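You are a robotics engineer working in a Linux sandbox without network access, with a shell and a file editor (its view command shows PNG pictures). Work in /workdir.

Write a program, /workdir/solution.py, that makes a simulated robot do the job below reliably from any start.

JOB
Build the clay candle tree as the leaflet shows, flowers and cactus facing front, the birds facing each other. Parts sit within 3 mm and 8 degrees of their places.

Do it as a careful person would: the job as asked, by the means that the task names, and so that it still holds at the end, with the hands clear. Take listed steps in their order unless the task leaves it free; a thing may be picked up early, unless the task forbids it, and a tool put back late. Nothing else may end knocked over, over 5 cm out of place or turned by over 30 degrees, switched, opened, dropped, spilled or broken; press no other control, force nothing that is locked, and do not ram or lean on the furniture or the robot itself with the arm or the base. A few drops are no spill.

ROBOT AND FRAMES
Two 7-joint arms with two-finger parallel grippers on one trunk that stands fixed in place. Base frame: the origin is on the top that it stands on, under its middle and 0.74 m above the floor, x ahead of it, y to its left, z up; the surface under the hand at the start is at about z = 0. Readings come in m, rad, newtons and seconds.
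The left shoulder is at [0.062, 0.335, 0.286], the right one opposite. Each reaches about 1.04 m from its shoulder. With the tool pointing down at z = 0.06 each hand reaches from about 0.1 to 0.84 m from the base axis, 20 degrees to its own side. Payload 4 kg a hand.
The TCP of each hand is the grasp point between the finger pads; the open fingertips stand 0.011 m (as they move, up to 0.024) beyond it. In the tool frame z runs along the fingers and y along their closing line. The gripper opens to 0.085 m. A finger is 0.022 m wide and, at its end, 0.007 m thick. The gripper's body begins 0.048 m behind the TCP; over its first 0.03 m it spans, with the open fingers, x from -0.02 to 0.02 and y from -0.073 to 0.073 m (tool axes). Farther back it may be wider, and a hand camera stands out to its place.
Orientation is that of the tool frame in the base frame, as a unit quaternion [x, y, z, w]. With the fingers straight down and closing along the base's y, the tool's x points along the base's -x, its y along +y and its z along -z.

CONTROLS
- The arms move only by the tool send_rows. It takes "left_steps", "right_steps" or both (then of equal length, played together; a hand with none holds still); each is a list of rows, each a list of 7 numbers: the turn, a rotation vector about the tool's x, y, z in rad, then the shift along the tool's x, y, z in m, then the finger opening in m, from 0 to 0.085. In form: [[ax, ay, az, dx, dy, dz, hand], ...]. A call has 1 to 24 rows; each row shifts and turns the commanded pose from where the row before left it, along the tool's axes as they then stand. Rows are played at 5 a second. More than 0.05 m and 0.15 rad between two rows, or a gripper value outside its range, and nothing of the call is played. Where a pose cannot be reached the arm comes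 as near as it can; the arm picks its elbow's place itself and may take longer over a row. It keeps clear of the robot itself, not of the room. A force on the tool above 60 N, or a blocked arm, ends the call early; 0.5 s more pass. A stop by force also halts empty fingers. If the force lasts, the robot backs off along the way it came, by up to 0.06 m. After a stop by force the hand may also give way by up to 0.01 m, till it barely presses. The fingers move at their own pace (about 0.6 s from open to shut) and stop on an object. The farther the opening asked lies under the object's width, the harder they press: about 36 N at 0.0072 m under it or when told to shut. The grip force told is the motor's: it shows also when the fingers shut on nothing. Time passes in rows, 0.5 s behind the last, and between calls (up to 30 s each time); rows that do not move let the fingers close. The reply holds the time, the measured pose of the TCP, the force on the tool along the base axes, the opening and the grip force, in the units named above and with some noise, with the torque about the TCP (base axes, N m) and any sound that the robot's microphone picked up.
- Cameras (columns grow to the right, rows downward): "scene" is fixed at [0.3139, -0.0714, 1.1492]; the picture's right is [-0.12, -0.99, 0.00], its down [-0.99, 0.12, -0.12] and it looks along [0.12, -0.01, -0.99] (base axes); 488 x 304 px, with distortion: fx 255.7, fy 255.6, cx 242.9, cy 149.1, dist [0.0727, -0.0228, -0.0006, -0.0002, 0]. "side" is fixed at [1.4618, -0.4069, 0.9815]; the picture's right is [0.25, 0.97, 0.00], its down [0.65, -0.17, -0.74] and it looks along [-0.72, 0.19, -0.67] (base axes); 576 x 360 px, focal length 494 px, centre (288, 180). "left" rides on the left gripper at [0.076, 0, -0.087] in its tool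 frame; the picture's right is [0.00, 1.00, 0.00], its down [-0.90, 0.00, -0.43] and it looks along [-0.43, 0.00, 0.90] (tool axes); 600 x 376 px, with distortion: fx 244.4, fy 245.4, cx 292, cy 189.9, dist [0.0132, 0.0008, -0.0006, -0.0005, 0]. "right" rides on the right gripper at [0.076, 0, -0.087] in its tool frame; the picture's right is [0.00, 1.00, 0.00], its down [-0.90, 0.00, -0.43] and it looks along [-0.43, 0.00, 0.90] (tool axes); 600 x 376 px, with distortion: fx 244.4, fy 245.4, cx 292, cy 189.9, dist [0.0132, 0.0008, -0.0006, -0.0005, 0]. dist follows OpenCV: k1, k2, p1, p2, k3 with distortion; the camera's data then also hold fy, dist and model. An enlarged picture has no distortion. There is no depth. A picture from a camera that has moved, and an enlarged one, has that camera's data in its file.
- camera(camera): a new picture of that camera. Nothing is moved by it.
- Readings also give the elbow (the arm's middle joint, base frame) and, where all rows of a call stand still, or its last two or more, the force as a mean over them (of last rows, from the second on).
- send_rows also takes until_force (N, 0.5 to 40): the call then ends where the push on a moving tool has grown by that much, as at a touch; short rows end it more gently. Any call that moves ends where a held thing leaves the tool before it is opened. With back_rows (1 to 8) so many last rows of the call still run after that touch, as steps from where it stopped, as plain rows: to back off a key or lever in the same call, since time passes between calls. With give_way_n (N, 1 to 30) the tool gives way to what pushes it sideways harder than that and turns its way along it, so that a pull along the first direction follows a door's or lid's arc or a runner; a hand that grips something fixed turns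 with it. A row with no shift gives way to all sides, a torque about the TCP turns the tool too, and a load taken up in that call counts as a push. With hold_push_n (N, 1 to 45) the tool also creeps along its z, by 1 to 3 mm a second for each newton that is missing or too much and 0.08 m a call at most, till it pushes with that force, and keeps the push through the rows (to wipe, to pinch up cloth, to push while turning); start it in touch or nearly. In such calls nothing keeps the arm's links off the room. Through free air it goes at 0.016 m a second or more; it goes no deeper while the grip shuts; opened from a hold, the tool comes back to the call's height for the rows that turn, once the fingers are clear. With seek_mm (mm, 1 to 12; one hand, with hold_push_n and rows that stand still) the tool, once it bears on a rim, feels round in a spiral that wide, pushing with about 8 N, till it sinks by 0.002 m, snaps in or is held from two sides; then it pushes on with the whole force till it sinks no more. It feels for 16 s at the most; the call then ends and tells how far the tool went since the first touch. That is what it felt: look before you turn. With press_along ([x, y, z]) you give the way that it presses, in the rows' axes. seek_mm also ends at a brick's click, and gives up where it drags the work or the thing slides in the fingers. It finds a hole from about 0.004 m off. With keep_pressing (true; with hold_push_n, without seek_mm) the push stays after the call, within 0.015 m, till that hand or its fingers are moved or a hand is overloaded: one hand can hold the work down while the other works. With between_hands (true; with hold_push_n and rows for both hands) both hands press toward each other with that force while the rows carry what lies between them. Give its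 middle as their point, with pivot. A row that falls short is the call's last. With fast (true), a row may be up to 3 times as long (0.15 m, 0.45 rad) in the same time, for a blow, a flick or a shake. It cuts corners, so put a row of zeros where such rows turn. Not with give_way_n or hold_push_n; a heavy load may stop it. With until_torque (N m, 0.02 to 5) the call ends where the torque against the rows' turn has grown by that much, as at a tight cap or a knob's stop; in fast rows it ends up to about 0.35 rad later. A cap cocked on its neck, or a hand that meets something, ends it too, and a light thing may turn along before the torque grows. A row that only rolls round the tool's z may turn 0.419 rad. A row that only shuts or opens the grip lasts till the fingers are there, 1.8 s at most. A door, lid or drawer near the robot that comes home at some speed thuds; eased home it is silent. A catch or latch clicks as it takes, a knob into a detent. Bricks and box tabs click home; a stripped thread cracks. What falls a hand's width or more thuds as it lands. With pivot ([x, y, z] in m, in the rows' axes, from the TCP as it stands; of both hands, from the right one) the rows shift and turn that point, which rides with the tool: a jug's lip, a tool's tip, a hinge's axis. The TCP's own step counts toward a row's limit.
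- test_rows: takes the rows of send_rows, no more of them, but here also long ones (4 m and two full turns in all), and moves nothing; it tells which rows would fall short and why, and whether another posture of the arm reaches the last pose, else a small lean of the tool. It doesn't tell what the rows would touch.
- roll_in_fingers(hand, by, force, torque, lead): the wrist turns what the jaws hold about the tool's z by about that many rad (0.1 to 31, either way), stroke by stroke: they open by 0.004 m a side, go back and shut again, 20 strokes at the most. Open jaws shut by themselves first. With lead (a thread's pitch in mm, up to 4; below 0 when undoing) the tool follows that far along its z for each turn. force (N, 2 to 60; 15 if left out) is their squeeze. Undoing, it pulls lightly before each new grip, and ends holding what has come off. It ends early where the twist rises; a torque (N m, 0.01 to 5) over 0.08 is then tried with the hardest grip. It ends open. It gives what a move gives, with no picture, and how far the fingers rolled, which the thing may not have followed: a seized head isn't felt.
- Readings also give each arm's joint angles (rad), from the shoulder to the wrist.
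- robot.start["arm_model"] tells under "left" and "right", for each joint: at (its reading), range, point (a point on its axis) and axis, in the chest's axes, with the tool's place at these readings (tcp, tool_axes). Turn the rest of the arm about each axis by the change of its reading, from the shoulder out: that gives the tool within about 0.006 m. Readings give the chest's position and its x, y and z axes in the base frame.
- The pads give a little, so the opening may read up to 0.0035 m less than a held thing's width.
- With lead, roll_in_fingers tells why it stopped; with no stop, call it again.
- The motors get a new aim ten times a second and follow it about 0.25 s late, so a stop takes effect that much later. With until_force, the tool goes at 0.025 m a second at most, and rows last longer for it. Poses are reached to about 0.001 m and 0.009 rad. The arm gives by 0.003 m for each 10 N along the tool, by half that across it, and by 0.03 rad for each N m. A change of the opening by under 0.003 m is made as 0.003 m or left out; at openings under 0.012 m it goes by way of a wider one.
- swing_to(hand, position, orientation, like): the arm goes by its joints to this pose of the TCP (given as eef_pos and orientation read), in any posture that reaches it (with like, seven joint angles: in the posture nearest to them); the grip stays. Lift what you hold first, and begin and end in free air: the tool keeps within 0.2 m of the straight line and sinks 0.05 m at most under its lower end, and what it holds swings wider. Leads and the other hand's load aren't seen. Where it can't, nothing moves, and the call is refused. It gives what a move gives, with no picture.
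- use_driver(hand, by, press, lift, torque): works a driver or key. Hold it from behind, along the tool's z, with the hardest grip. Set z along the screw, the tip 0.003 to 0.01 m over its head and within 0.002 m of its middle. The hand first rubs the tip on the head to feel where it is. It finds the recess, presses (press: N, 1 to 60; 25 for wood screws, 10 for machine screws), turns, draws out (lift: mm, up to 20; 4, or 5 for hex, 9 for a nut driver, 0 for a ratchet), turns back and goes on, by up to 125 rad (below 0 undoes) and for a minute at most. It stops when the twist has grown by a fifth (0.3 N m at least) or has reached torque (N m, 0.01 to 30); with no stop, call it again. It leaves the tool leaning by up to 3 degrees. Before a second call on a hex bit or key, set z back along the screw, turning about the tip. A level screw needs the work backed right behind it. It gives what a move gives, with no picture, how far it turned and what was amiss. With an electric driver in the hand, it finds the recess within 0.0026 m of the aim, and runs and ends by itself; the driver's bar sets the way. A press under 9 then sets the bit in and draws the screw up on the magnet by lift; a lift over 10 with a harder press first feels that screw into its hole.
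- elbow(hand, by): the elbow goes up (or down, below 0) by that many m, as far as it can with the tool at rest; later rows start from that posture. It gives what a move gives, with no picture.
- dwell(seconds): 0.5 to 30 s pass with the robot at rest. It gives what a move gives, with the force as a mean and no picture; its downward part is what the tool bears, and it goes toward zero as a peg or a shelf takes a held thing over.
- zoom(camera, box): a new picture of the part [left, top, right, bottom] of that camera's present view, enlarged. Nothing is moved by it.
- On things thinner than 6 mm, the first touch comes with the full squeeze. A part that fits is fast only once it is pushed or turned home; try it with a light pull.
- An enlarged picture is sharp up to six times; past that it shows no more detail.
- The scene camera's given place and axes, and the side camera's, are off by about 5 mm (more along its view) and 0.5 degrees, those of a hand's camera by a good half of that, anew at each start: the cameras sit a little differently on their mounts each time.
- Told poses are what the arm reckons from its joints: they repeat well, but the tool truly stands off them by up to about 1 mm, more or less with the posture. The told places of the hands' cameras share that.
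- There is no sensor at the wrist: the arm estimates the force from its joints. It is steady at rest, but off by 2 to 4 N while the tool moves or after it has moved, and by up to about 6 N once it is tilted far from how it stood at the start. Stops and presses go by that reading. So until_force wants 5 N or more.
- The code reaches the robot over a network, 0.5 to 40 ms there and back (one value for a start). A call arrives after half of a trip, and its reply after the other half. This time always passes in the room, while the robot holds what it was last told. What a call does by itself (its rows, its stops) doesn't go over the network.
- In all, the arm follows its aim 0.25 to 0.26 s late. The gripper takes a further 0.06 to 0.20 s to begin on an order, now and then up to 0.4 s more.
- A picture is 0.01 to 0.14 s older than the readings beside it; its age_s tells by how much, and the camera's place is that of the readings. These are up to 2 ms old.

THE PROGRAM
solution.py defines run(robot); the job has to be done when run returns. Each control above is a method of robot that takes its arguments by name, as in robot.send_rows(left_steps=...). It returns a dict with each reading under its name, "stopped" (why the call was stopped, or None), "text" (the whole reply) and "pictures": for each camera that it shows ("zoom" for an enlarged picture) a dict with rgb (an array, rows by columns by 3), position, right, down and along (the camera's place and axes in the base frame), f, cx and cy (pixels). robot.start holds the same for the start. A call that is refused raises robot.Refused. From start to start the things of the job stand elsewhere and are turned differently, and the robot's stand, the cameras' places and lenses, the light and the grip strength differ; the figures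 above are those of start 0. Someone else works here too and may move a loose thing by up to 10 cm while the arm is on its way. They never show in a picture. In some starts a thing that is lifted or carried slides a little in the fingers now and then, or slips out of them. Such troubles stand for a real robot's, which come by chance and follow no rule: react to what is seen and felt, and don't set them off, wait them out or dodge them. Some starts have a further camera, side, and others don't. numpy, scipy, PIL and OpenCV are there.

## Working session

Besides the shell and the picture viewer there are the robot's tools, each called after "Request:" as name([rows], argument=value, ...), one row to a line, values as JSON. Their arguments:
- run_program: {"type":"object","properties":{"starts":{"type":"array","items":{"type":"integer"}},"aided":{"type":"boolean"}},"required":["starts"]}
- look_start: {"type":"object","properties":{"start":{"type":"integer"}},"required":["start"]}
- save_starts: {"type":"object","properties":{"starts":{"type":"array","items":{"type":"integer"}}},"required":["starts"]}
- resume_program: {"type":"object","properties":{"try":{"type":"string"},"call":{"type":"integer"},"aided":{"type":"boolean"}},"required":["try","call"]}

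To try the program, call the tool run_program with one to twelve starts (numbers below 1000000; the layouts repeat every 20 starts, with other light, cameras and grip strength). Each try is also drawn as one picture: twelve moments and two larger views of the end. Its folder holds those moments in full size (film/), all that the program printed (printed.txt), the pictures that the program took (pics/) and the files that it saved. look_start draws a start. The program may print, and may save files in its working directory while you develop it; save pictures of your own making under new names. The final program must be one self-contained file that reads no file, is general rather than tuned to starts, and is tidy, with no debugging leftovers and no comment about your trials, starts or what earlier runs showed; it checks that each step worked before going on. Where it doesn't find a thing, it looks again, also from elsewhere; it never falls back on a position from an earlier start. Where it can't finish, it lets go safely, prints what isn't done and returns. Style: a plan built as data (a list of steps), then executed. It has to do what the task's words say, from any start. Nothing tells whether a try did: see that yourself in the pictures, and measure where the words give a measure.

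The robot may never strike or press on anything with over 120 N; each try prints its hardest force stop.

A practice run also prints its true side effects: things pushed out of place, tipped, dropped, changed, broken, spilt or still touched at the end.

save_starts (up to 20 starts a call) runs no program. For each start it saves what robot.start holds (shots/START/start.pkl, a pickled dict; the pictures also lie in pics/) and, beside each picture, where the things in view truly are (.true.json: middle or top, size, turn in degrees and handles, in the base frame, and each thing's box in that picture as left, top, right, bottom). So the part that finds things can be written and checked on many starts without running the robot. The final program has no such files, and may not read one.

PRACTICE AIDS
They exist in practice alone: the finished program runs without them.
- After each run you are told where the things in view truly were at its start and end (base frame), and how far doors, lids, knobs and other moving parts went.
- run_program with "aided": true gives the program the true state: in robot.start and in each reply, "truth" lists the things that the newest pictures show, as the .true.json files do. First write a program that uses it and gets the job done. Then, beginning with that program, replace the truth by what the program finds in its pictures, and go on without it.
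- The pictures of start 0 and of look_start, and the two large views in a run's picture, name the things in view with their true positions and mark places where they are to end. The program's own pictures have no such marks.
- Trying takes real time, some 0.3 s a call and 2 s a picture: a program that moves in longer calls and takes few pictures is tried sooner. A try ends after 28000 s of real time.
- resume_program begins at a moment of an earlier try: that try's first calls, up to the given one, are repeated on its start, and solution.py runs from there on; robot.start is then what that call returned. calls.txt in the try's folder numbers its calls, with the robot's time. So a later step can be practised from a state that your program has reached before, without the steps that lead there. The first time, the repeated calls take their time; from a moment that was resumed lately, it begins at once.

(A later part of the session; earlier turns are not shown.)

```bash
cd /workdir && ./py dev/ends.py 29; cat dev/ends.py; ls runs/029_start112 runs/029_start112/film
```

```text
"""ends.py run: the last whole-tree zoom of each try"""
import sys,glob,os,json,cv2,numpy as np
ims=[]
for r in sorted(glob.glob(f'/workdir/runs/{int(sys.argv[1]):03d}_start*'),key=lambda r:int(r.split('start')[-1].split('_')[0])):
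    fs=sorted(glob.glob(r+'/pics/*.png'),key=lambda f:int(os.path.basename(f).split('_')[0]))
    zs=[f for f in fs if 'zoom' in f]
    z=next((f for f in zs[::-1] if json.load(open(f[:-3]+'json')).get('f',0)<620),zs[-1])
    im=cv2.resize(cv2.imread(z),(480,300));cv2.putText(im,r.split('start')[-1],(5,22),0,.7,(0,0,255),2);ims.append(im)
while len(ims)%4: ims.append(ims[0]*0)
cv2.imwrite('/tmp/a.png',np.vstack([np.hstack(ims[i:i+4]) for i in range(0,len(ims),4)]))
runs/029_start112:
calls.txt
film
film.png
pics
printed.txt
solution.py

runs/029_start112/film:
00_0s.png
01_31s.png
02_83s.png
03_112s.png
04_161s.png
05_201s.png
06_291s.png
07_364s.png
08_506s.png
09_633s.png
10_837s.png
11_910s.png
```

View /workdir/runs/029_start121/film.png

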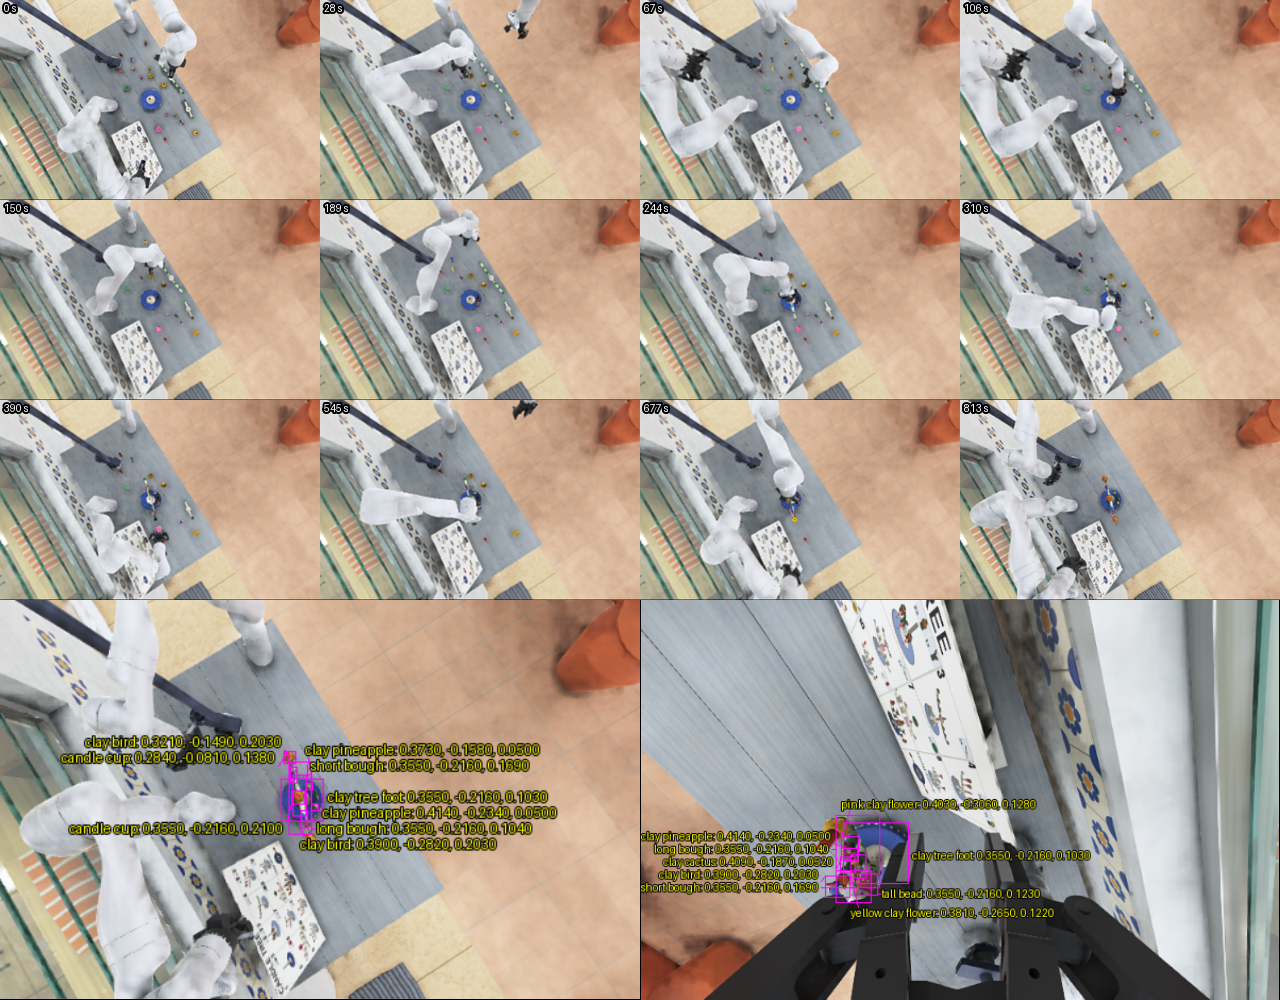

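View /tmp/a.png

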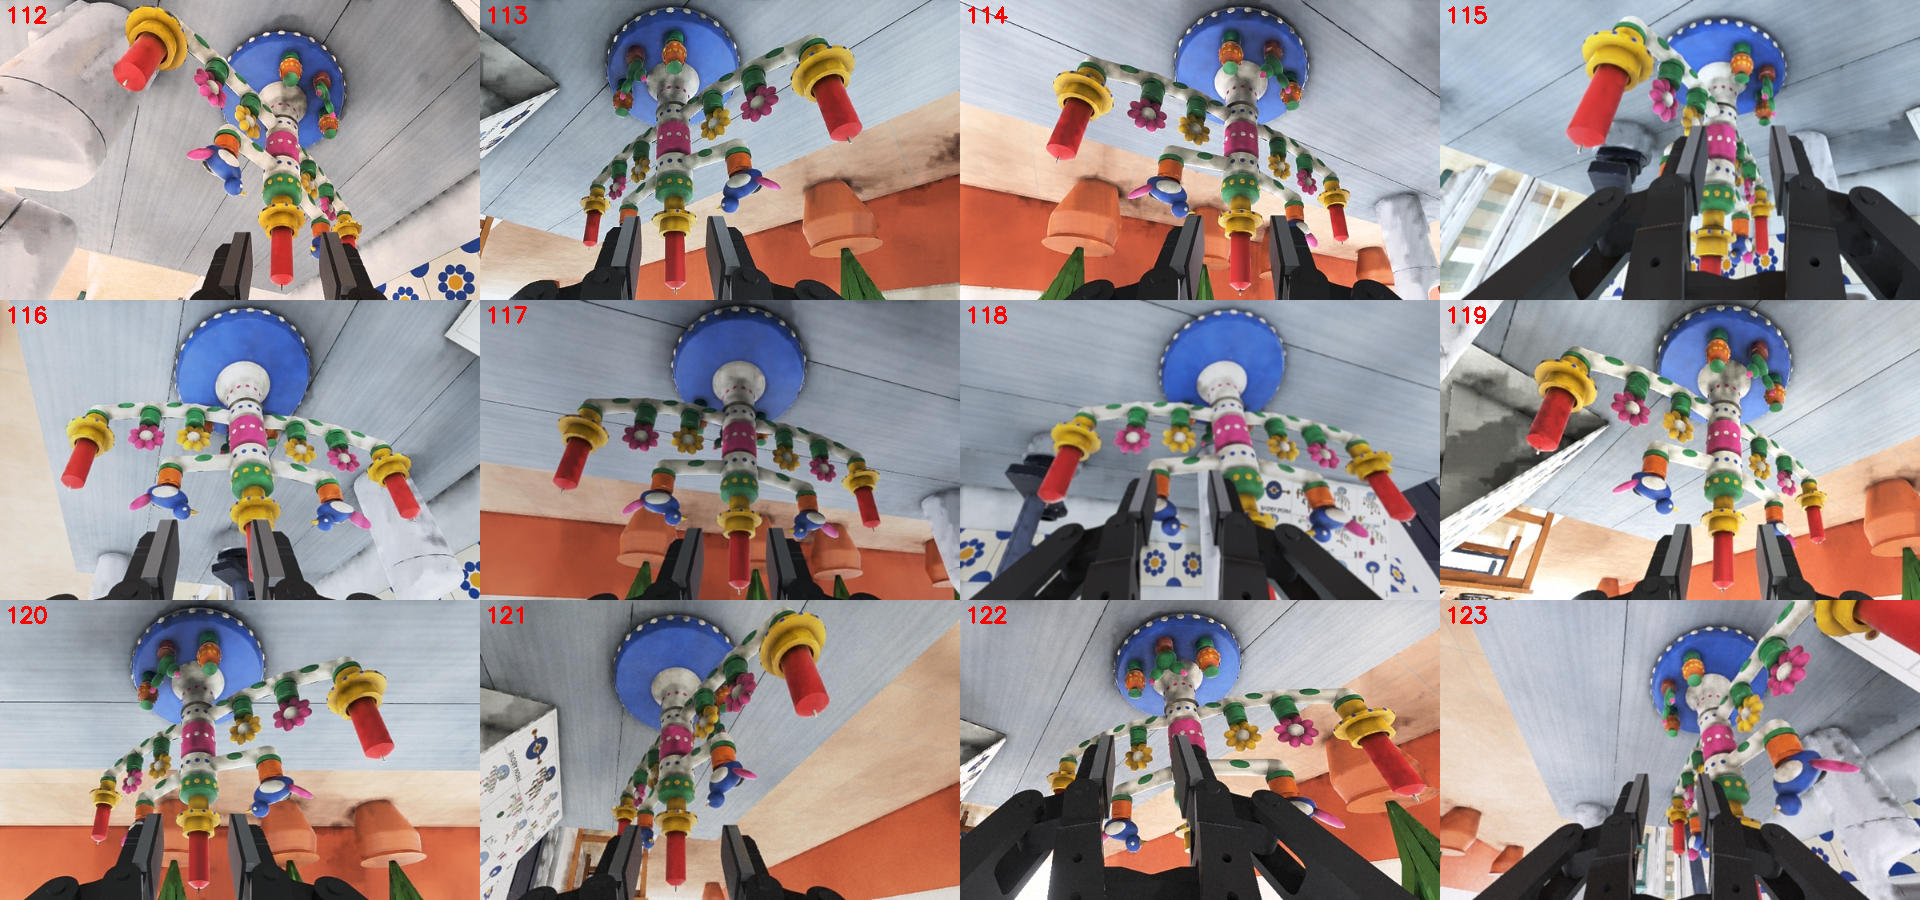

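```bash
cd /workdir && for s in 118 122 123; do echo == $s; ls runs/029_start$s/pics/*.png | xargs -n1 basename | sort -n | tail -14 | tr '\n' ' '; echo; done; cat dev/pics.py; cat dev/ends2.py
```

```text
== 118
543_zoom.png 547_right.png 548_zoom.png 552_zoom.png 555_zoom.png 556_zoom.png 558_zoom.png 559_zoom.png 562_zoom.png 563_zoom.png 566_zoom.png 569_zoom.png 571_zoom.png 572_zoom.png 
== 122
543_zoom.png 548_right.png 549_zoom.png 553_zoom.png 557_zoom.png 558_zoom.png 560_zoom.png 561_zoom.png 564_zoom.png 565_zoom.png 568_zoom.png 572_zoom.png 575_zoom.png 576_zoom.png 
== 123
496_zoom.png 498_right.png 499_zoom.png 503_zoom.png 506_zoom.png 507_zoom.png 509_zoom.png 510_zoom.png 514_zoom.png 515_zoom.png 518_zoom.png 521_zoom.png 524_zoom.png 525_zoom.png 
"""pics.py run.start columns n n n: montage of pictures by call number"""
import sys,glob,os,cv2,numpy as np
a,b=sys.argv[1].split('.');r=glob.glob(f'/workdir/runs/{int(a):03d}_start{b}')[0];cols=int(sys.argv[2]);ims=[]
calls=[int(l.split()[0]) for l in open(r+'/calls.txt') if l.split()[-1] in('camera','zoom')]
fs=[f for f in sorted(glob.glob(r+'/pics/*.png'),key=lambda f:int(os.path.basename(f).split('_')[0])) if not os.path.basename(f).startswith('000_')]
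F=dict(zip(calls,fs));W=min(1800//cols,600)
for n in sys.argv[3:]:
    im=cv2.resize(cv2.imread(F[int(n)]),(W,W*376//600));cv2.putText(im,n,(5,22),0,.7,(0,0,255),2);ims.append(im)
while len(ims)%cols: ims.append(ims[0]*0)
cv2.imwrite('/tmp/a.png',np.vstack([np.hstack(ims[i:i+cols]) for i in range(0,len(ims),cols)]));print(len(calls),len(fs))
"""ends2.py run: the tree in the last frame of each film"""
import sys,glob,os,cv2,numpy as np
ims=[]
for r in sorted(glob.glob(f'/workdir/runs/{int(sys.argv[1]):03d}_start*'),key=lambda r:int(r.split('start')[-1].split('_')[0])):
    im=cv2.imread(sorted(glob.glob(r+'/film/*.png'))[-1]);h,w=im.shape[:2]
    hsv=cv2.cvtColor(im,cv2.COLOR_BGR2HSV).astype(int)
    m=((hsv[...,1]>110)&(hsv[...,2]>70)&(((hsv[...,0]>55)&(hsv[...,0]<85))|((hsv[...,0]>150)&(hsv[...,0]<172)))).astype(np.float32)
    y,x=np.unravel_index(cv2.GaussianBlur(m,(0,0),w/25).argmax(),m.shape);s=w//8
    x=np.clip(x,s,w-s);y=np.clip(y,s*2//3,h-s*2//3)
    c=cv2.resize(im[y-s*2//3:y+s*2//3,x-s:x+s],(420,280),interpolation=cv2.INTER_CUBIC);cv2.putText(c,r.split('start')[-1],(5,22),0,.7,(0,0,255),2);ims.append(c)
while len(ims)%4: ims.append(ims[0]*0)
cv2.imwrite('/tmp/a.png',np.vstack([np.hstack(ims[i:i+4]) for i in range(0,len(ims),4)]));print(h,w)
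```

```bash
cd /workdir && cat > dev/ends3.py <<'E'
"""ends3.py run start...: the last 12 pictures of each try, one block each"""
import sys,glob,os,cv2,numpy as np
rows=[]
for s in sys.argv[2:]:
    r=glob.glob(f'/workdir/runs/{int(sys.argv[1]):03d}_start{s}')[0]
    fs=sorted(glob.glob(r+'/pics/*.png'),key=lambda f:int(os.path.basename(f).split('_')[0]))[-12:]
    ims=[]
    for f in fs:
        im=cv2.resize(cv2.imread(f),(320,200));cv2.putText(im,s+':'+os.path.basename(f)[:3],(5,18),0,.55,(0,0,255),2);ims.append(im)
    rows+= [np.hstack(ims[:6]),np.hstack(ims[6:])]
cv2.imwrite('/tmp/a.png',np.vstack(rows))
E
./py dev/ends3.py 29 118 122 123
```

```text
(no output)
```

View /tmp/a.png

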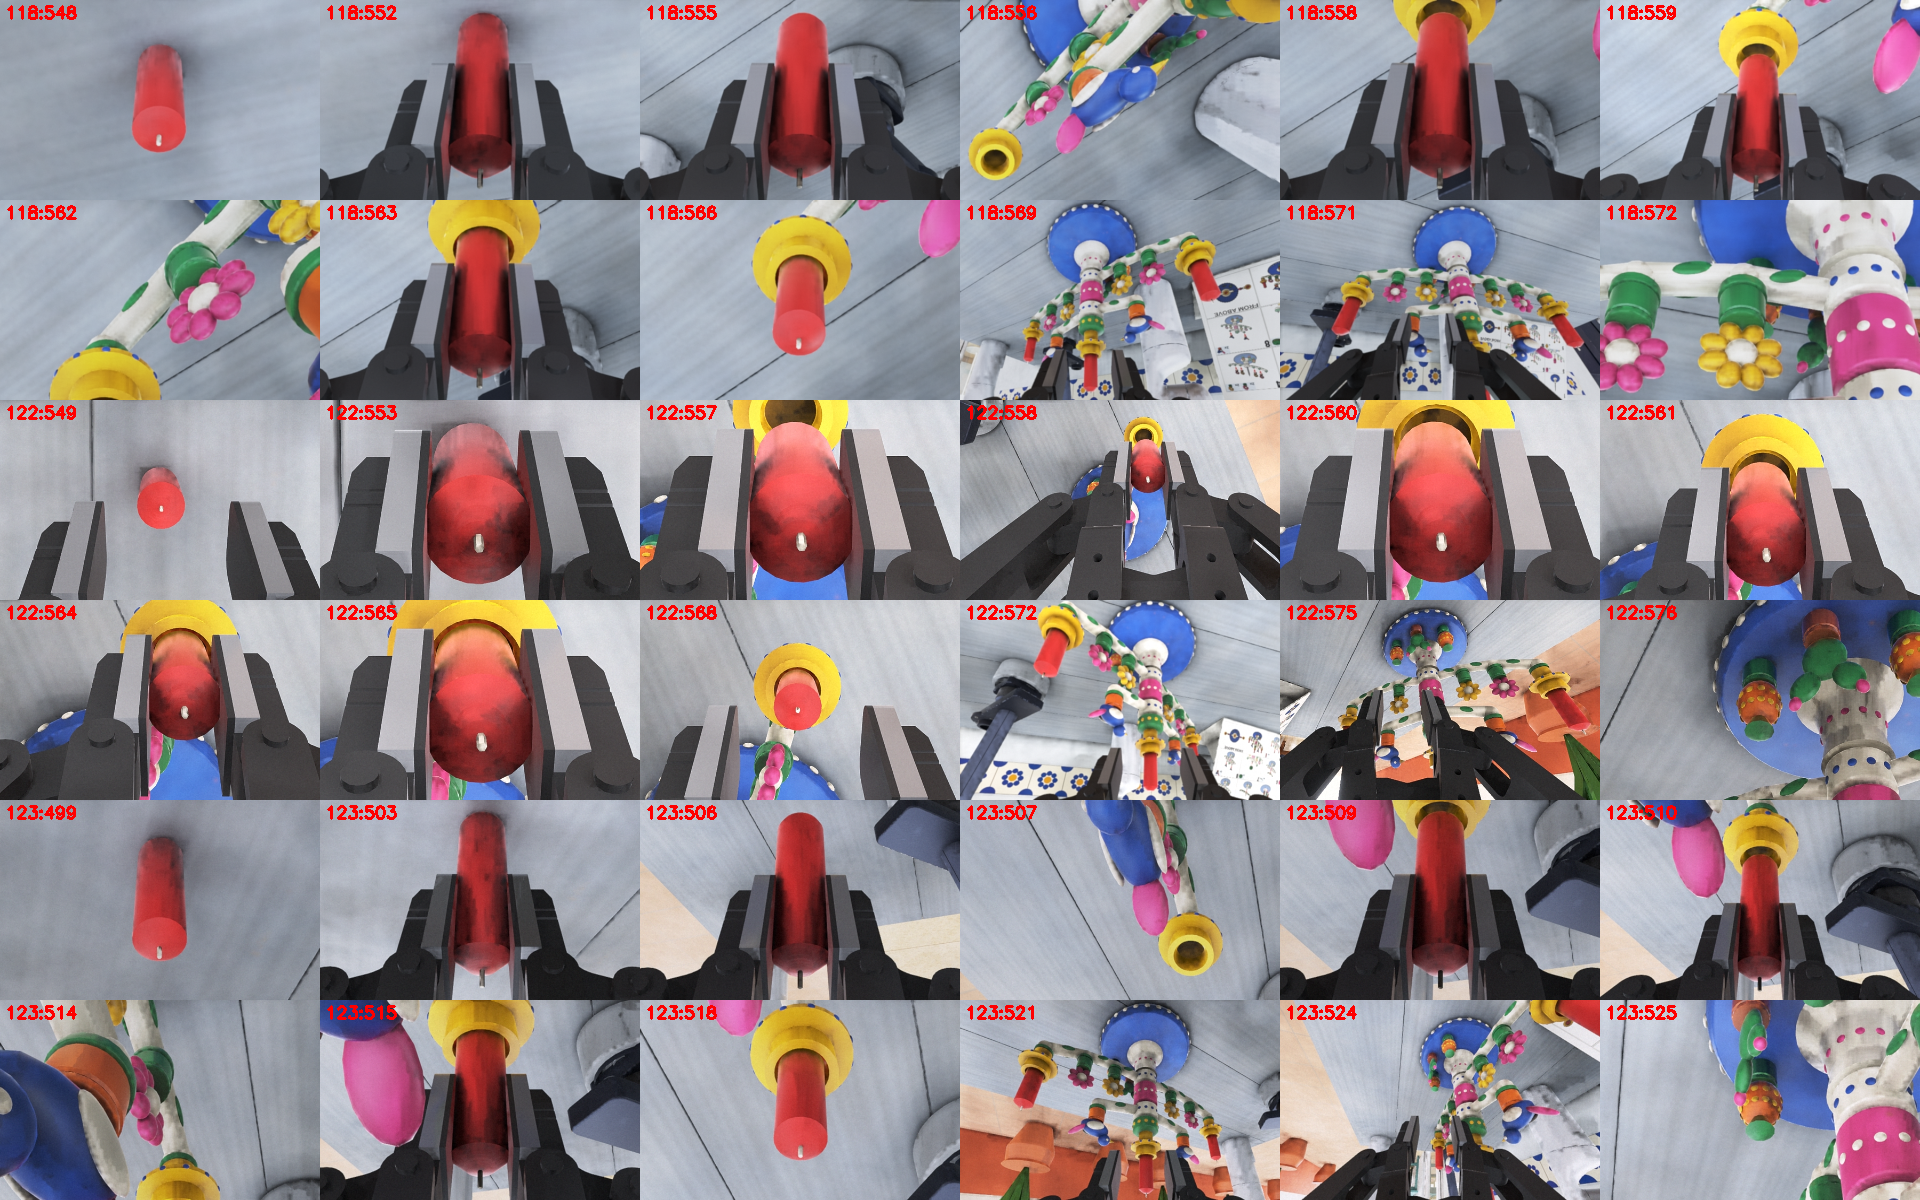

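```bash
cd /workdir && sed -n 1,520p solution.py
```

```text
"""Builds the clay candle tree of the leaflet with two arms, guided by the hand cameras.

The parts are modelled as unions of simple solids. They are found by colour, measured by
fitting their outlines to enlarged pictures, and moved along paths that are checked against
everything known to stand on the table. Lengths are in metres, unless they say mm.
"""
import copy
import functools
import itertools
from collections import Counter, namedtuple

import cv2
import numpy as np
from scipy.spatial import cKDTree
from scipy.spatial.transform import Rotation

MM = 1e-3
DEG = np.pi / 180
UP = np.array([0.0, 0.0, 1.0])
UPRIGHT = 0.55  # a part that leans less than this stands, or comes to stand


# ---------------------------------------------------------------- poses (4 x 4 matrices)

def pose(position=(0, 0, 0), turn=(0, 0, 0)):
    """A pose from a position and a rotation vector or matrix."""
    result = np.eye(4)
    turn = np.asarray(turn, float)
    result[:3, :3] = turn if turn.ndim == 2 else cv2.Rodrigues(turn)[0]
    result[:3, 3] = position
    return result


def yawed(angle):
    return pose(turn=(0, 0, angle))


def inverse(frame):
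    return pose(-frame[:3, :3].T @ frame[:3, 3], frame[:3, :3].T)


def apply(frame, points):
    return np.asarray(points) @ frame[:3, :3].T + frame[:3, 3]


def shifted(frame, shift):
    return pose(shift) @ frame


def raised(frame, height):
    return shifted(frame, UP * height)


def turn_vector(matrix):
    return Rotation.from_matrix(matrix[..., :3, :3]).as_rotvec()


def gap_between(one, other):
    """Distance and angle between two poses."""
    change = inverse(one) @ other
    return np.linalg.norm(change[:3, 3]), np.linalg.norm(turn_vector(change))


def blend(one, other, share):
    turn = turn_vector(inverse(one) @ other) * share
    return shifted(one @ pose(turn=turn), (other[:3, 3] - one[:3, 3]) * share)


def yaw_of(frame):
    return np.arctan2(frame[1, 0], frame[0, 0])


def flattened(frame):
    return pose(frame[:3, 3] * (1, 1, 0), UP * yaw_of(frame))


def lean_of(frame):
    return np.arccos(np.clip(frame[2, 2], -1, 1))


def unit(vectors):
    return vectors / (np.linalg.norm(vectors, axis=-1, keepdims=True) + 1e-12)


def frame_about(axis):
    """A rotation matrix whose third column is the given direction."""
    axis = unit(np.asarray(axis, float))
    side = unit(np.cross([0, 1, 0] if abs(axis[1]) < 0.9 else [1, 0, 0], axis))
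    return np.stack([side, np.cross(axis, side), axis], 1)


def wrap(angle, period=2 * np.pi):
    return (angle + period / 2) % period - period / 2


def grid(*axes):
    return np.stack(np.meshgrid(*axes, indexing="ij"), -1).reshape(-1, len(axes))


# ---------------------------------------------------------------- solids (given in mm)

BLUE, GREEN, YELLOW, ORANGE, RED, PINK, WHITE, BLACK, SHADE, LIGHT, UNKNOWN = range(11)
Solid = namedtuple("Solid", "form colour centre axes taper")
CUBE = grid([-1, 1], [-1, 1], [-1, 1])


def ball(colour, centre, radii, slope=0):
    """An ellipsoid whose x axis rises by slope degrees."""
    axes = pose(turn=(0, -slope * DEG, 0))[:3, :3] * radii
    return [Solid("ball", colour, np.array(centre) * MM, axes * MM, 0)]


def box(colour, centre, halves, slope=0):
    return [ball(colour, centre, halves, slope)[0]._replace(form="box")]


def cone(colour, start, end, radius, end_radius):
    half = np.subtract(end, start) / 2
    mean = (radius + end_radius) / 2
    axes = frame_about(half) * (mean, mean, np.linalg.norm(half))
    return [Solid("cone", colour, (start + half) * MM, axes * MM, end_radius / mean - 1)]


def lathe(colour, profile, at=(0, 0, 0)):
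    """A turned shape from (height, radius) pairs."""
    return [solid for (z0, r0), (z1, r1) in zip(profile, profile[1:]) if z1 > z0
            for solid in cone(colour, at + UP * z0, at + UP * z1, r0, r1)]


def turned(solids, frame):
    return [s._replace(centre=apply(frame, s.centre), axes=frame[:3, :3] @ s.axes) for s in solids]


def both_ways(solids):
    """The solids together with their copy turned half round."""
    return solids + turned(solids, yawed(np.pi))


def first_hit(solid, origin, x, y, z):
    """Where rays (x, y, z) from origin, all in the solid's unit frame, enter it; else inf."""
    ox, oy, oz = origin
    if solid.form == "box":
        planes = [((-1 - o) / d, (1 - o) / d) for o, d in zip(origin, (x, y, z))]
        near = np.max([np.minimum(*pair) for pair in planes], 0)
        return np.where(near < np.min([np.maximum(*pair) for pair in planes], 0), near, np.inf)
    if solid.form == "ball":
        a, b = x * x + y * y + z * z, ox * x + oy * y + oz * z
        entry = (-b - np.sqrt(b * b - a * (origin @ origin - 1))) / a
        return np.where(entry > 0, entry, np.inf)
    radius, growth = 1 + solid.taper * oz, solid.taper * z
    a, b = x * x + y * y - growth * growth, ox * x + oy * y - radius * growth
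    wall = (-b - np.sqrt(b * b - a * (ox * ox + oy * oy - radius * radius))) / a
    wall = np.where(np.abs(oz + wall * z) <= 1, wall, np.inf)
    cap = (np.sign(oz) - oz) / z
    on_cap = np.hypot(ox + cap * x, oy + cap * y) <= 1 + solid.taper * np.sign(oz)
    return np.minimum(wall, np.where(on_cap, cap, np.inf))


def surface_points(solids, spacing):
    """Points all over the solids' surfaces, about spacing apart."""
    clouds = []
    for solid in solids:
        reach = np.linalg.norm(solid.axes, axis=0) * (1 + abs(solid.taper))
        points = grid(*[np.linspace(-1, 1, int(3 * r / spacing) + 2) for r in reach])
        points = points[np.abs(points).max(1) > 0.999]
        if solid.form == "ball":
            points = unit(points)
        elif solid.form == "cone":
            flat = points[:, :2]
            size = np.abs(flat).max(1) * (1 + solid.taper * points[:, 2])
            points[:, :2] = unit(flat) * size[:, None]
        clouds.append(points @ solid.axes.T + solid.centre)
    cloud = np.concatenate(clouds)
    return cloud[np.unique(np.round(cloud / spacing), axis=0, return_index=True)[1]]


# ---------------------------------------------------------------- the kit (mm)

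PIN_HEIGHT, HUB_HEIGHT, TALL_BEAD_HEIGHT, SHORT_BEAD_HEIGHT = 13, 26, 42, 22
DISC_TOP, TRUNK_TOP, STACK_TOP, ROD_TOP = 23, 76, 192, 205
CUP_TOP, CUP_FLOOR = 36, 22
FRONT_PIN, SIDE_PIN = (0, -61, DISC_TOP), (43.1, -43.1, DISC_TOP)
INNER_SEAT, MIDDLE_SEAT, OUTER_SEAT, BIRD_SEAT = (56, 0, 21), (102, 0, 27), (152, 0, 44), (74, 0, 36)


def left(place):
    return (-place[0], *place[1:])


def pin(at):
    return lathe(BLACK, [(0, 2.5), (9.6, 2.5), (PIN_HEIGHT, 1.2)], at)


def collar(colour):
    return lathe(colour, [(0, 9), (0.6, 9.85), (13, 9.85), (17.2, 9.2)])


def hub(colour, height):
    body = lathe(colour, [(0, 15), (3.2, 18.8), (height - 3.2, 18.8), (height, 15)])
    return body + box(SHADE, (0, 0, height / 2), (4.35, 4.35, height / 2 + 0.02))


def hole_corners(height):
    return [corner for half in (3.2, 3.7, 4.1) for corner in grid([-half, half], [-half, half], [height])]


def foot():
    return (lathe(BLUE, [(0, 78.5), (3, 82.7), (12.6, 84.1), (DISC_TOP, 79.6)])
            + lathe(WHITE, [(DISC_TOP, 34), (36.5, 23), (60, 18), (TRUNK_TOP, 21)])
            + box(BLACK, (0, 0, 131), (4, 4, 56.5)) + box(BLACK, (0, 0, 189.5), (3.1, 3.1, 2.3))
            + pin((0, 0, STACK_TOP)) + pin(FRONT_PIN) + pin(SIDE_PIN) + pin(left(SIDE_PIN)))


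def bough(*seats):
    branch, joint = [], (12, 0, 10)
    for x, _, top in seats:
        knee = (x, 0, top - 13)
        branch += cone(WHITE, joint, knee, 8.5, 8.5) + ball(WHITE, knee, 8.5)
        branch += lathe(GREEN, [(-5, 10.8), (-0.5, 10.9), (0, 10.4)], (x, 0, top)) + pin((x, 0, top))
        joint = knee
    return hub(WHITE, HUB_HEIGHT) + both_ways(branch)


def flower(colour):
    petal, head = ball(colour, (11.6, 0, 0), (6.2, 3.9, 4.6)), ball(WHITE, (0, 0, 0), (6.8, 6.1, 6.8))
    for angle in np.arange(22.5, 360, 45):
        head += turned(petal, pose(turn=(0, angle * DEG, 0)))
    return collar(GREEN) + turned(head, pose(UP * 32 * MM))


def cactus():
    branch = ball(GREEN, (11, 0, 48), (10.3, 3.8, 7.3), 60) + ball(PINK, (16.7, 0, 58.3), 3.2)
    return collar(ORANGE) + ball(GREEN, (0, 0, 30), (11.7, 4.8, 15.8)) + both_ways(branch)


def pineapple():
    return (collar(GREEN) + ball(ORANGE, (0, 0, 29.2), (12.4, 12.4, 14.1))
            + lathe(GREEN, [(40, 3.1), (50, 7.8), (53.7, 2.5)]))


def bird():
    wings = [ball(WHITE, (-2, y, 26), (10.4, 2.3, 5.4), -9.5)[0] for y in (-8.6, 8.6)]
    return (collar(ORANGE) + ball(BLUE, (0, 0, 25), (17.6, 9.3, 9.5), 12) + wings
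            + ball(BLUE, (13, 0, 37.9), 7.2) + cone(YELLOW, (20, 0, 38), (26.3, 0, 38), 2.5, 0.2)
            + ball(PINK, (-20, 0, 32), (11.7, 7, 2.8), -41))


def cup():
    return (lathe(YELLOW, [(0, 9), (0.6, 9.85), (14, 9.85), (20, 20.9), (23, 21)])
            + lathe(YELLOW, [(21, 13.5), (CUP_TOP, 14.4)])
            + lathe(SHADE, [(CUP_TOP - 1, 10.2), (CUP_TOP + 0.02, 10.7)]))


def candle():
    return (lathe(RED, [(0, 7.2), (3, 8.75), (56, 8.85), (59.8, 4.2)])
            + lathe(WHITE, [(59.8, 0.6), (65, 0.6)]))


# The pads close on `width` and reach down to `low`, along one of `directions` (degrees).
Grip = namedtuple("Grip", "low width directions")
ALL_ROUND, ACROSS, LENGTHWISE = range(0, 360, 15), (90, 270), (0, 180)
NEARLY_ACROSS = (75, 90, 105, 255, 270, 285)
ROUGHLY_ACROSS = NEARLY_ACROSS + (60, 120, 240, 300)

# On a fallen part the pads close on `width` at `place`, with their middles nearer to its top by `shift`,
# at one of `angles` to the way that it fell (degrees).
Waist = namedtuple("Waist", "place width shift angles", defaults=[0, ACROSS])


def tipped(points, heading, lean):
    """The pose of a part that lies on the table, fallen by `lean` toward `heading` (degrees)."""
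    turn = pose(turn=(0, lean * DEG, 0)) @ yawed(-heading * DEG)
    return raised(turn, -apply(turn, points)[:, 2].min())


class Kind:
    """A sort of part, which looks the same in `symmetry` turns (0: in all).

    It is spotted by patches of `colour` at `marks`; where its outline is round, dark `keys` show
    its turn. It is built in with the first of its `grips`; a second gets it out of a tight spot.
    It can fall over in the ways of `falls`, and is then taken at one of its `waists`.
    From a lean of `steady` it still rocks back upright.
    """

    def __init__(self, name, solids, symmetry, colour, marks, grips=(), waists=(), falls=(), keys=()):
        self.name, self.solids, self.symmetry, self.colour = name, solids, symmetry, colour
        self.marks, self.keys = np.array(marks) * MM, np.array(keys) * MM
        self.grips, self.waists = grips, waists
        self.points = surface_points(solids, 2.5 * MM)
        self.height, self.has_front = self.points[:, 2].max(), symmetry in (1, 2)
        self.falls = [tipped(self.points, *fall) for fall in falls]
        sole = self.points[self.points[:, 2] < 0.1 * MM]
        self.steady = min(np.arctan2(sole[:, 0].max(), self.points[:, 2].mean()), UPRIGHT) / 2

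    def nearest_alike(self, frame, wanted):
        """Of the poses that cannot be told from `frame`, the one nearest to `wanted`."""
        turn = yaw_of(inverse(frame) @ wanted)
        return frame @ yawed(turn - (wrap(turn, 2 * np.pi / self.symmetry) if self.symmetry else 0))


def bough_kind(name, seats, waists, leans):
    return Kind(name, bough(*seats), 2, GREEN, [*map(left, seats), *seats],
                [Grip(5, 38, ROUGHLY_ACROSS)], waists, [(90, lean) for lean in leans])


def bead_kind(name, colour, height, low):
    return Kind(name, hub(colour, height), 4, colour, [(0, 0, height / 2)],
                [Grip(low, 38, ALL_ROUND)], [Waist((0, 0, height / 2 + 6), 38)], [(90, 90)],
                hole_corners(height))


def flower_kind(name, colour):
    return Kind(name, flower(colour), 2, colour, [(0, 0, 34)],
                [Grip(2.5, 20, NEARLY_ACROSS), Grip(18, 34, LENGTHWISE)],
                [Waist((0, 0, 32), 34, -5), Waist((0, 0, 12), 20, 8), COLLAR], [(90, 99), (0, 78)])


COLLAR = Waist((0, 0, 12), 20, -7)
FOOT = Kind("foot", foot(), 1, BLUE, [(0, 0, 18)],
            keys=[at + UP * z for at in (FRONT_PIN, SIDE_PIN, left(SIDE_PIN)) for z in (2, 6, 10)])
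LONG_BOUGH = bough_kind("long bough", [INNER_SEAT, MIDDLE_SEAT, OUTER_SEAT],
                        [Waist((0, 0, 24), 37, 9.5)], (90, 114))
SHORT_BOUGH = bough_kind("short bough", [BIRD_SEAT],
                         [Waist((x, 0, 34), 22, 9) for x in (-74, 74)]
                         + [Waist((x, 0, 15), 18, 0, LENGTHWISE) for x in (-36, 36)], (90, 127.5))
TALL_BEAD = bead_kind("tall bead", PINK, TALL_BEAD_HEIGHT, 18)
SHORT_BEAD = bead_kind("short bead", GREEN, SHORT_BEAD_HEIGHT, 3)
YELLOW_FLOWER = flower_kind("yellow flower", YELLOW)
PINK_FLOWER = flower_kind("pink flower", PINK)
CACTUS = Kind("cactus", cactus(), 2, GREEN, [(0, 0, 40)],
              [Grip(2.5, 20, NEARLY_ACROSS), Grip(37, 39, LENGTHWISE)],
              [Waist((0, 0, 30), 23, -5), COLLAR], [(90, 100)])
PINEAPPLE = Kind("pineapple", pineapple(), 0, ORANGE, [(0, 0, 29)],
                 [Grip(16, 25, ALL_ROUND)], [Waist((0, 0, 29), 25)], [(90, 85)])
BIRD = Kind("bird", bird(), 1, BLUE, [(5, 0, 29)],
            [Grip(2.5, 20, ACROSS), Grip(24, 55, LENGTHWISE)],
            [Waist((0, 0, 38), 55, -2), COLLAR], [(86, 93), (274, 93)])
CUP = Kind("cup", cup(), 0, YELLOW, [(0, 0, 24)],
           [Grip(25, 28, ALL_ROUND)], [Waist((0, 0, 21.5), 42)], [(90, 60), (90, 117), (90, 180)])
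CANDLE = Kind("candle", candle(), 0, RED, [(0, 0, 30)],
              [Grip(28, 18, ALL_ROUND)], [Waist((0, 0, 34), 18)], [(90, 90)])
BOUGHS = (LONG_BOUGH, SHORT_BOUGH)


# ---------------------------------------------------------------- the plan

# A part of `kind` goes on the earlier part `base`, at `place` (mm) and `turn` (degrees) in that
# part's frame, sliding down by `depth` (mm). The foot's front is its -y.
Step = namedtuple("Step", "name kind base place turn depth")


def on_pin(name, kind, base, place, turn=0):
    return Step(name, kind, base, place, turn, PIN_HEIGHT)


def on_rod(name, kind, height):
    return Step(name, kind, "foot", (0, 0, height), 0, ROD_TOP - height)


def in_cup(name, base):
    return Step(name, CANDLE, base, (0, 0, CUP_FLOOR), 0, CUP_TOP - CUP_FLOOR)


PLAN = [
    on_pin("cactus", CACTUS, "foot", FRONT_PIN),
    on_pin("left pineapple", PINEAPPLE, "foot", left(SIDE_PIN)),
    on_pin("right pineapple", PINEAPPLE, "foot", SIDE_PIN),
    on_rod("long bough", LONG_BOUGH, TRUNK_TOP),
    on_pin("left yellow flower", YELLOW_FLOWER, "long bough", left(INNER_SEAT)),
    on_pin("right yellow flower", YELLOW_FLOWER, "long bough", INNER_SEAT),
    on_pin("left pink flower", PINK_FLOWER, "long bough", left(MIDDLE_SEAT)),
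    on_pin("right pink flower", PINK_FLOWER, "long bough", MIDDLE_SEAT),
    on_rod("tall bead", TALL_BEAD, TRUNK_TOP + HUB_HEIGHT),
    on_rod("short bough", SHORT_BOUGH, TRUNK_TOP + HUB_HEIGHT + TALL_BEAD_HEIGHT),
    on_rod("short bead", SHORT_BEAD, STACK_TOP - SHORT_BEAD_HEIGHT),
    on_pin("left bird", BIRD, "short bough", left(BIRD_SEAT)),
    on_pin("right bird", BIRD, "short bough", BIRD_SEAT, 180),
    on_rod("top cup", CUP, STACK_TOP),
    on_pin("left cup", CUP, "long bough", left(OUTER_SEAT)),
    on_pin("right cup", CUP, "long bough", OUTER_SEAT),
    in_cup("top candle", "top cup"),
    in_cup("left candle", "left cup"),
    in_cup("right candle", "right cup"),
]
KIT = Counter([FOOT] + [step.kind for step in PLAN])


# ---------------------------------------------------------------- the robot and the fixtures (mm)

def fingertip(opening):
    """How far the fingertips stand beyond the TCP; they swing on links 57.5 mm long."""
    return np.sqrt(57.5 ** 2 - (opening / 2 - 5.7) ** 2) - 33


def pad_corners(opening):
    return grid([-11, 11], [-opening / 2, opening / 2], [fingertip(opening)]) * MM


def pads(opening, colour):
    return both_ways(box(colour, (0, opening / 2 + 3.75, fingertip(opening) - 18.75), (11, 3.75, 18.75)))


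def hand_solids(opening):
    """The gripper and its camera in the tool frame, beginning with the two pads."""
    inside, tip = opening / 2, fingertip(opening)
    finger = (box(UNKNOWN, (0, inside + 10, tip - 26), (8, 4, 19.5))
              + box(UNKNOWN, (0, inside + 10, tip - 46), (19, 8, 8))
              + box(UNKNOWN, (0, inside + 19, tip - 51), (14, 13, 7)))
    for x in (-13, 0, 13):
        knuckle = (x * 0.5, 59 + opening / 17, -69 - opening / 4.3)
        finger += (cone(UNKNOWN, (x, inside + 7, tip - 46), (x, 13, -78), 6, 6)
                   + cone(UNKNOWN, (x * 0.5, inside + 26, tip - 51), knuckle, 7, 7)
                   + ball(UNKNOWN, knuckle, 7) + cone(UNKNOWN, knuckle, (0, 30, -85), 7, 7))
    return (pads(opening, UNKNOWN) + both_ways(finger) + box(UNKNOWN, (0, 0, -76), (18, 41, 28))
            + lathe(UNKNOWN, [(-250, 42), (-140, 40), (-98, 38)])
            + box(UNKNOWN, (-42, 0, -103), (14, 20, 21)) + box(UNKNOWN, (81, 0, -99), (19, 16, 18))
            + box(UNKNOWN, (55, 0, -114), (22, 14, 10)) + box(UNKNOWN, (50, 0, -155), (26, 46, 16)))


@functools.cache
def hand_points(opening, spacing):
    return surface_points(hand_solids(opening), spacing * MM)


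OPENING_PLAY, LEAST_WIDTH, LOOSE_HEIGHT = 13, 8 * MM, 68 * MM
MAST = (lathe(UNKNOWN, [(0, 53), (35, 53), (45, 46), (90, 36)]) + box(UNKNOWN, (-23, 0, 96), (96, 27, 9))
        + lathe(UNKNOWN, [(85, 36), (120, 30)], (-85, 0, 0))
        + cone(UNKNOWN, (-2, 0, 100), (-165, 0, 720), 22, 25) + ball(UNKNOWN, (-140, 0, 810), 110))
TABLE_SIZE = np.array([1295, 725]) * MM
LEAFLET_SIZE, LEAFLET_SLOPE = np.array([421, 302]), 61.5 * DEG
LEAFLET_FACE = pose(turn=(LEAFLET_SLOPE, 0, 0))
LEAFLET = (turned(box(UNKNOWN, (0, 153, -4), (218, 160, 11)), LEAFLET_FACE)
           + box(UNKNOWN, (0, 145, 100), (200, 40, 100)))

# ---------------------------------------------------------------- pictures

class View:
    """A pinhole picture; frame holds the camera's right, down and along axes and its place.

    `grey` is how the table top comes out in it, and `robot` the robot's solids at the time.
    """

    def __init__(self, frame, focal, centre, size, rgb=None, grey=None, robot=()):
        self.frame, self.focal, self.centre = frame, focal, np.array(centre, float)
        self.size, self.rgb, self.grey, self.robot = np.array(size), rgb, grey, list(robot)

    @property
    def eye(self):
        return self.frame[:3, 3]

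    @classmethod
    def of(cls, picture, grey=None, robot=()):
        rgb, focal = np.ascontiguousarray(picture["rgb"]), picture["f"]
        centre = picture["cx"], picture["cy"]
        if picture.get("dist") is not None:
            lens = np.array([[focal, 0, centre[0]], [0, picture.get("fy", focal), centre[1]], UP])
            ideal = np.array([[focal, 0, centre[0]], [0, focal, centre[1]], UP])
            rgb = cv2.undistort(rgb, lens, np.array(picture["dist"], float), None, ideal)
        return cls(told_frame(picture), focal, centre, rgb.shape[1::-1], rgb.astype(np.float32), grey, robot)

    def local(self, points):
        return (points - self.eye) @ self.frame[:3, :3]

    def project(self, points):
        local = self.local(points)
        return local[..., :2] / np.maximum(local[..., 2:], 1e-3) * self.focal + self.centre

    def rays(self, pixels):
        """Directions through pixels, scaled to unit depth."""
        flat = (pixels - self.centre) / self.focal
        return flat @ self.frame[:3, :2].T + self.frame[:3, 2]

    def on_level(self, pixels, height):
        rays = self.rays(pixels)
        return self.eye + rays * (height - self.eye[2]) / np.minimum(rays[..., 2:], -1e-3)

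    def shows(self, pixels, margin=0):
        return ((pixels > margin) & (pixels < self.size - margin)).all(-1)

    def sample(self, pixels, image=None):
        """Colours, or the values of another image, at a two-dimensional array of pixels."""
        return cv2.remap(self.rgb if image is None else image, (pixels - 0.5).astype(np.float32), None,
                         cv2.INTER_LINEAR, borderMode=cv2.BORDER_REPLICATE)

    def look_up(self, image, points):
        """The values of an image of this view's size where it shows the points."""
        x, y = np.moveaxis(np.clip(self.project(points), 0, self.size - 1).astype(int), -1, 0)
        return image[y, x]

    def blank(self):
        """The picture's border, and what is left empty once its distortion is taken out."""
        empty = np.pad(~self.rgb.any(2), 1, constant_values=True).astype(np.uint8)
        return cv2.dilate(empty, np.ones((5, 5)))[1:-1, 1:-1] > 0

    def moved(self, mount):
        return View(self.frame @ mount, self.focal, self.centre, self.size, self.rgb, self.grey, self.robot)

    def window(self, points, pixels, whole=False):
        """A slightly rolled virtual view of about so many pixels around the points.

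        It is cut to the picture unless `whole` is asked for, and None if they are out of sight.
        """
        seen = self.project(points)
        low, high = np.maximum(seen.min(0) - 3, 0), np.minimum(seen.max(0) + 3, self.size)
        if (high - low < 4).any() or (whole and self.local(points)[:, 2].min() < 0.02):
            return None
        if whole:
            low, high = seen.min(0) - 3, seen.max(0) + 3
        roll = yawed(0.2)
        corners = (grid(*zip(low, high)) - self.centre) @ roll[:2, :2]
        scale = min(1.5, np.sqrt(pixels / np.prod(np.ptp(corners, axis=0))))
        size = np.ceil(np.ptp(corners, axis=0) * scale).astype(int)
        return View(self.frame @ roll, self.focal * scale, -corners.min(0) * scale, size)


def told_frame(picture):
    axes = np.stack([picture["right"], picture["down"], picture["along"]], 1)
    return pose(picture["position"], Rotation.from_matrix(axes).as_matrix())
```

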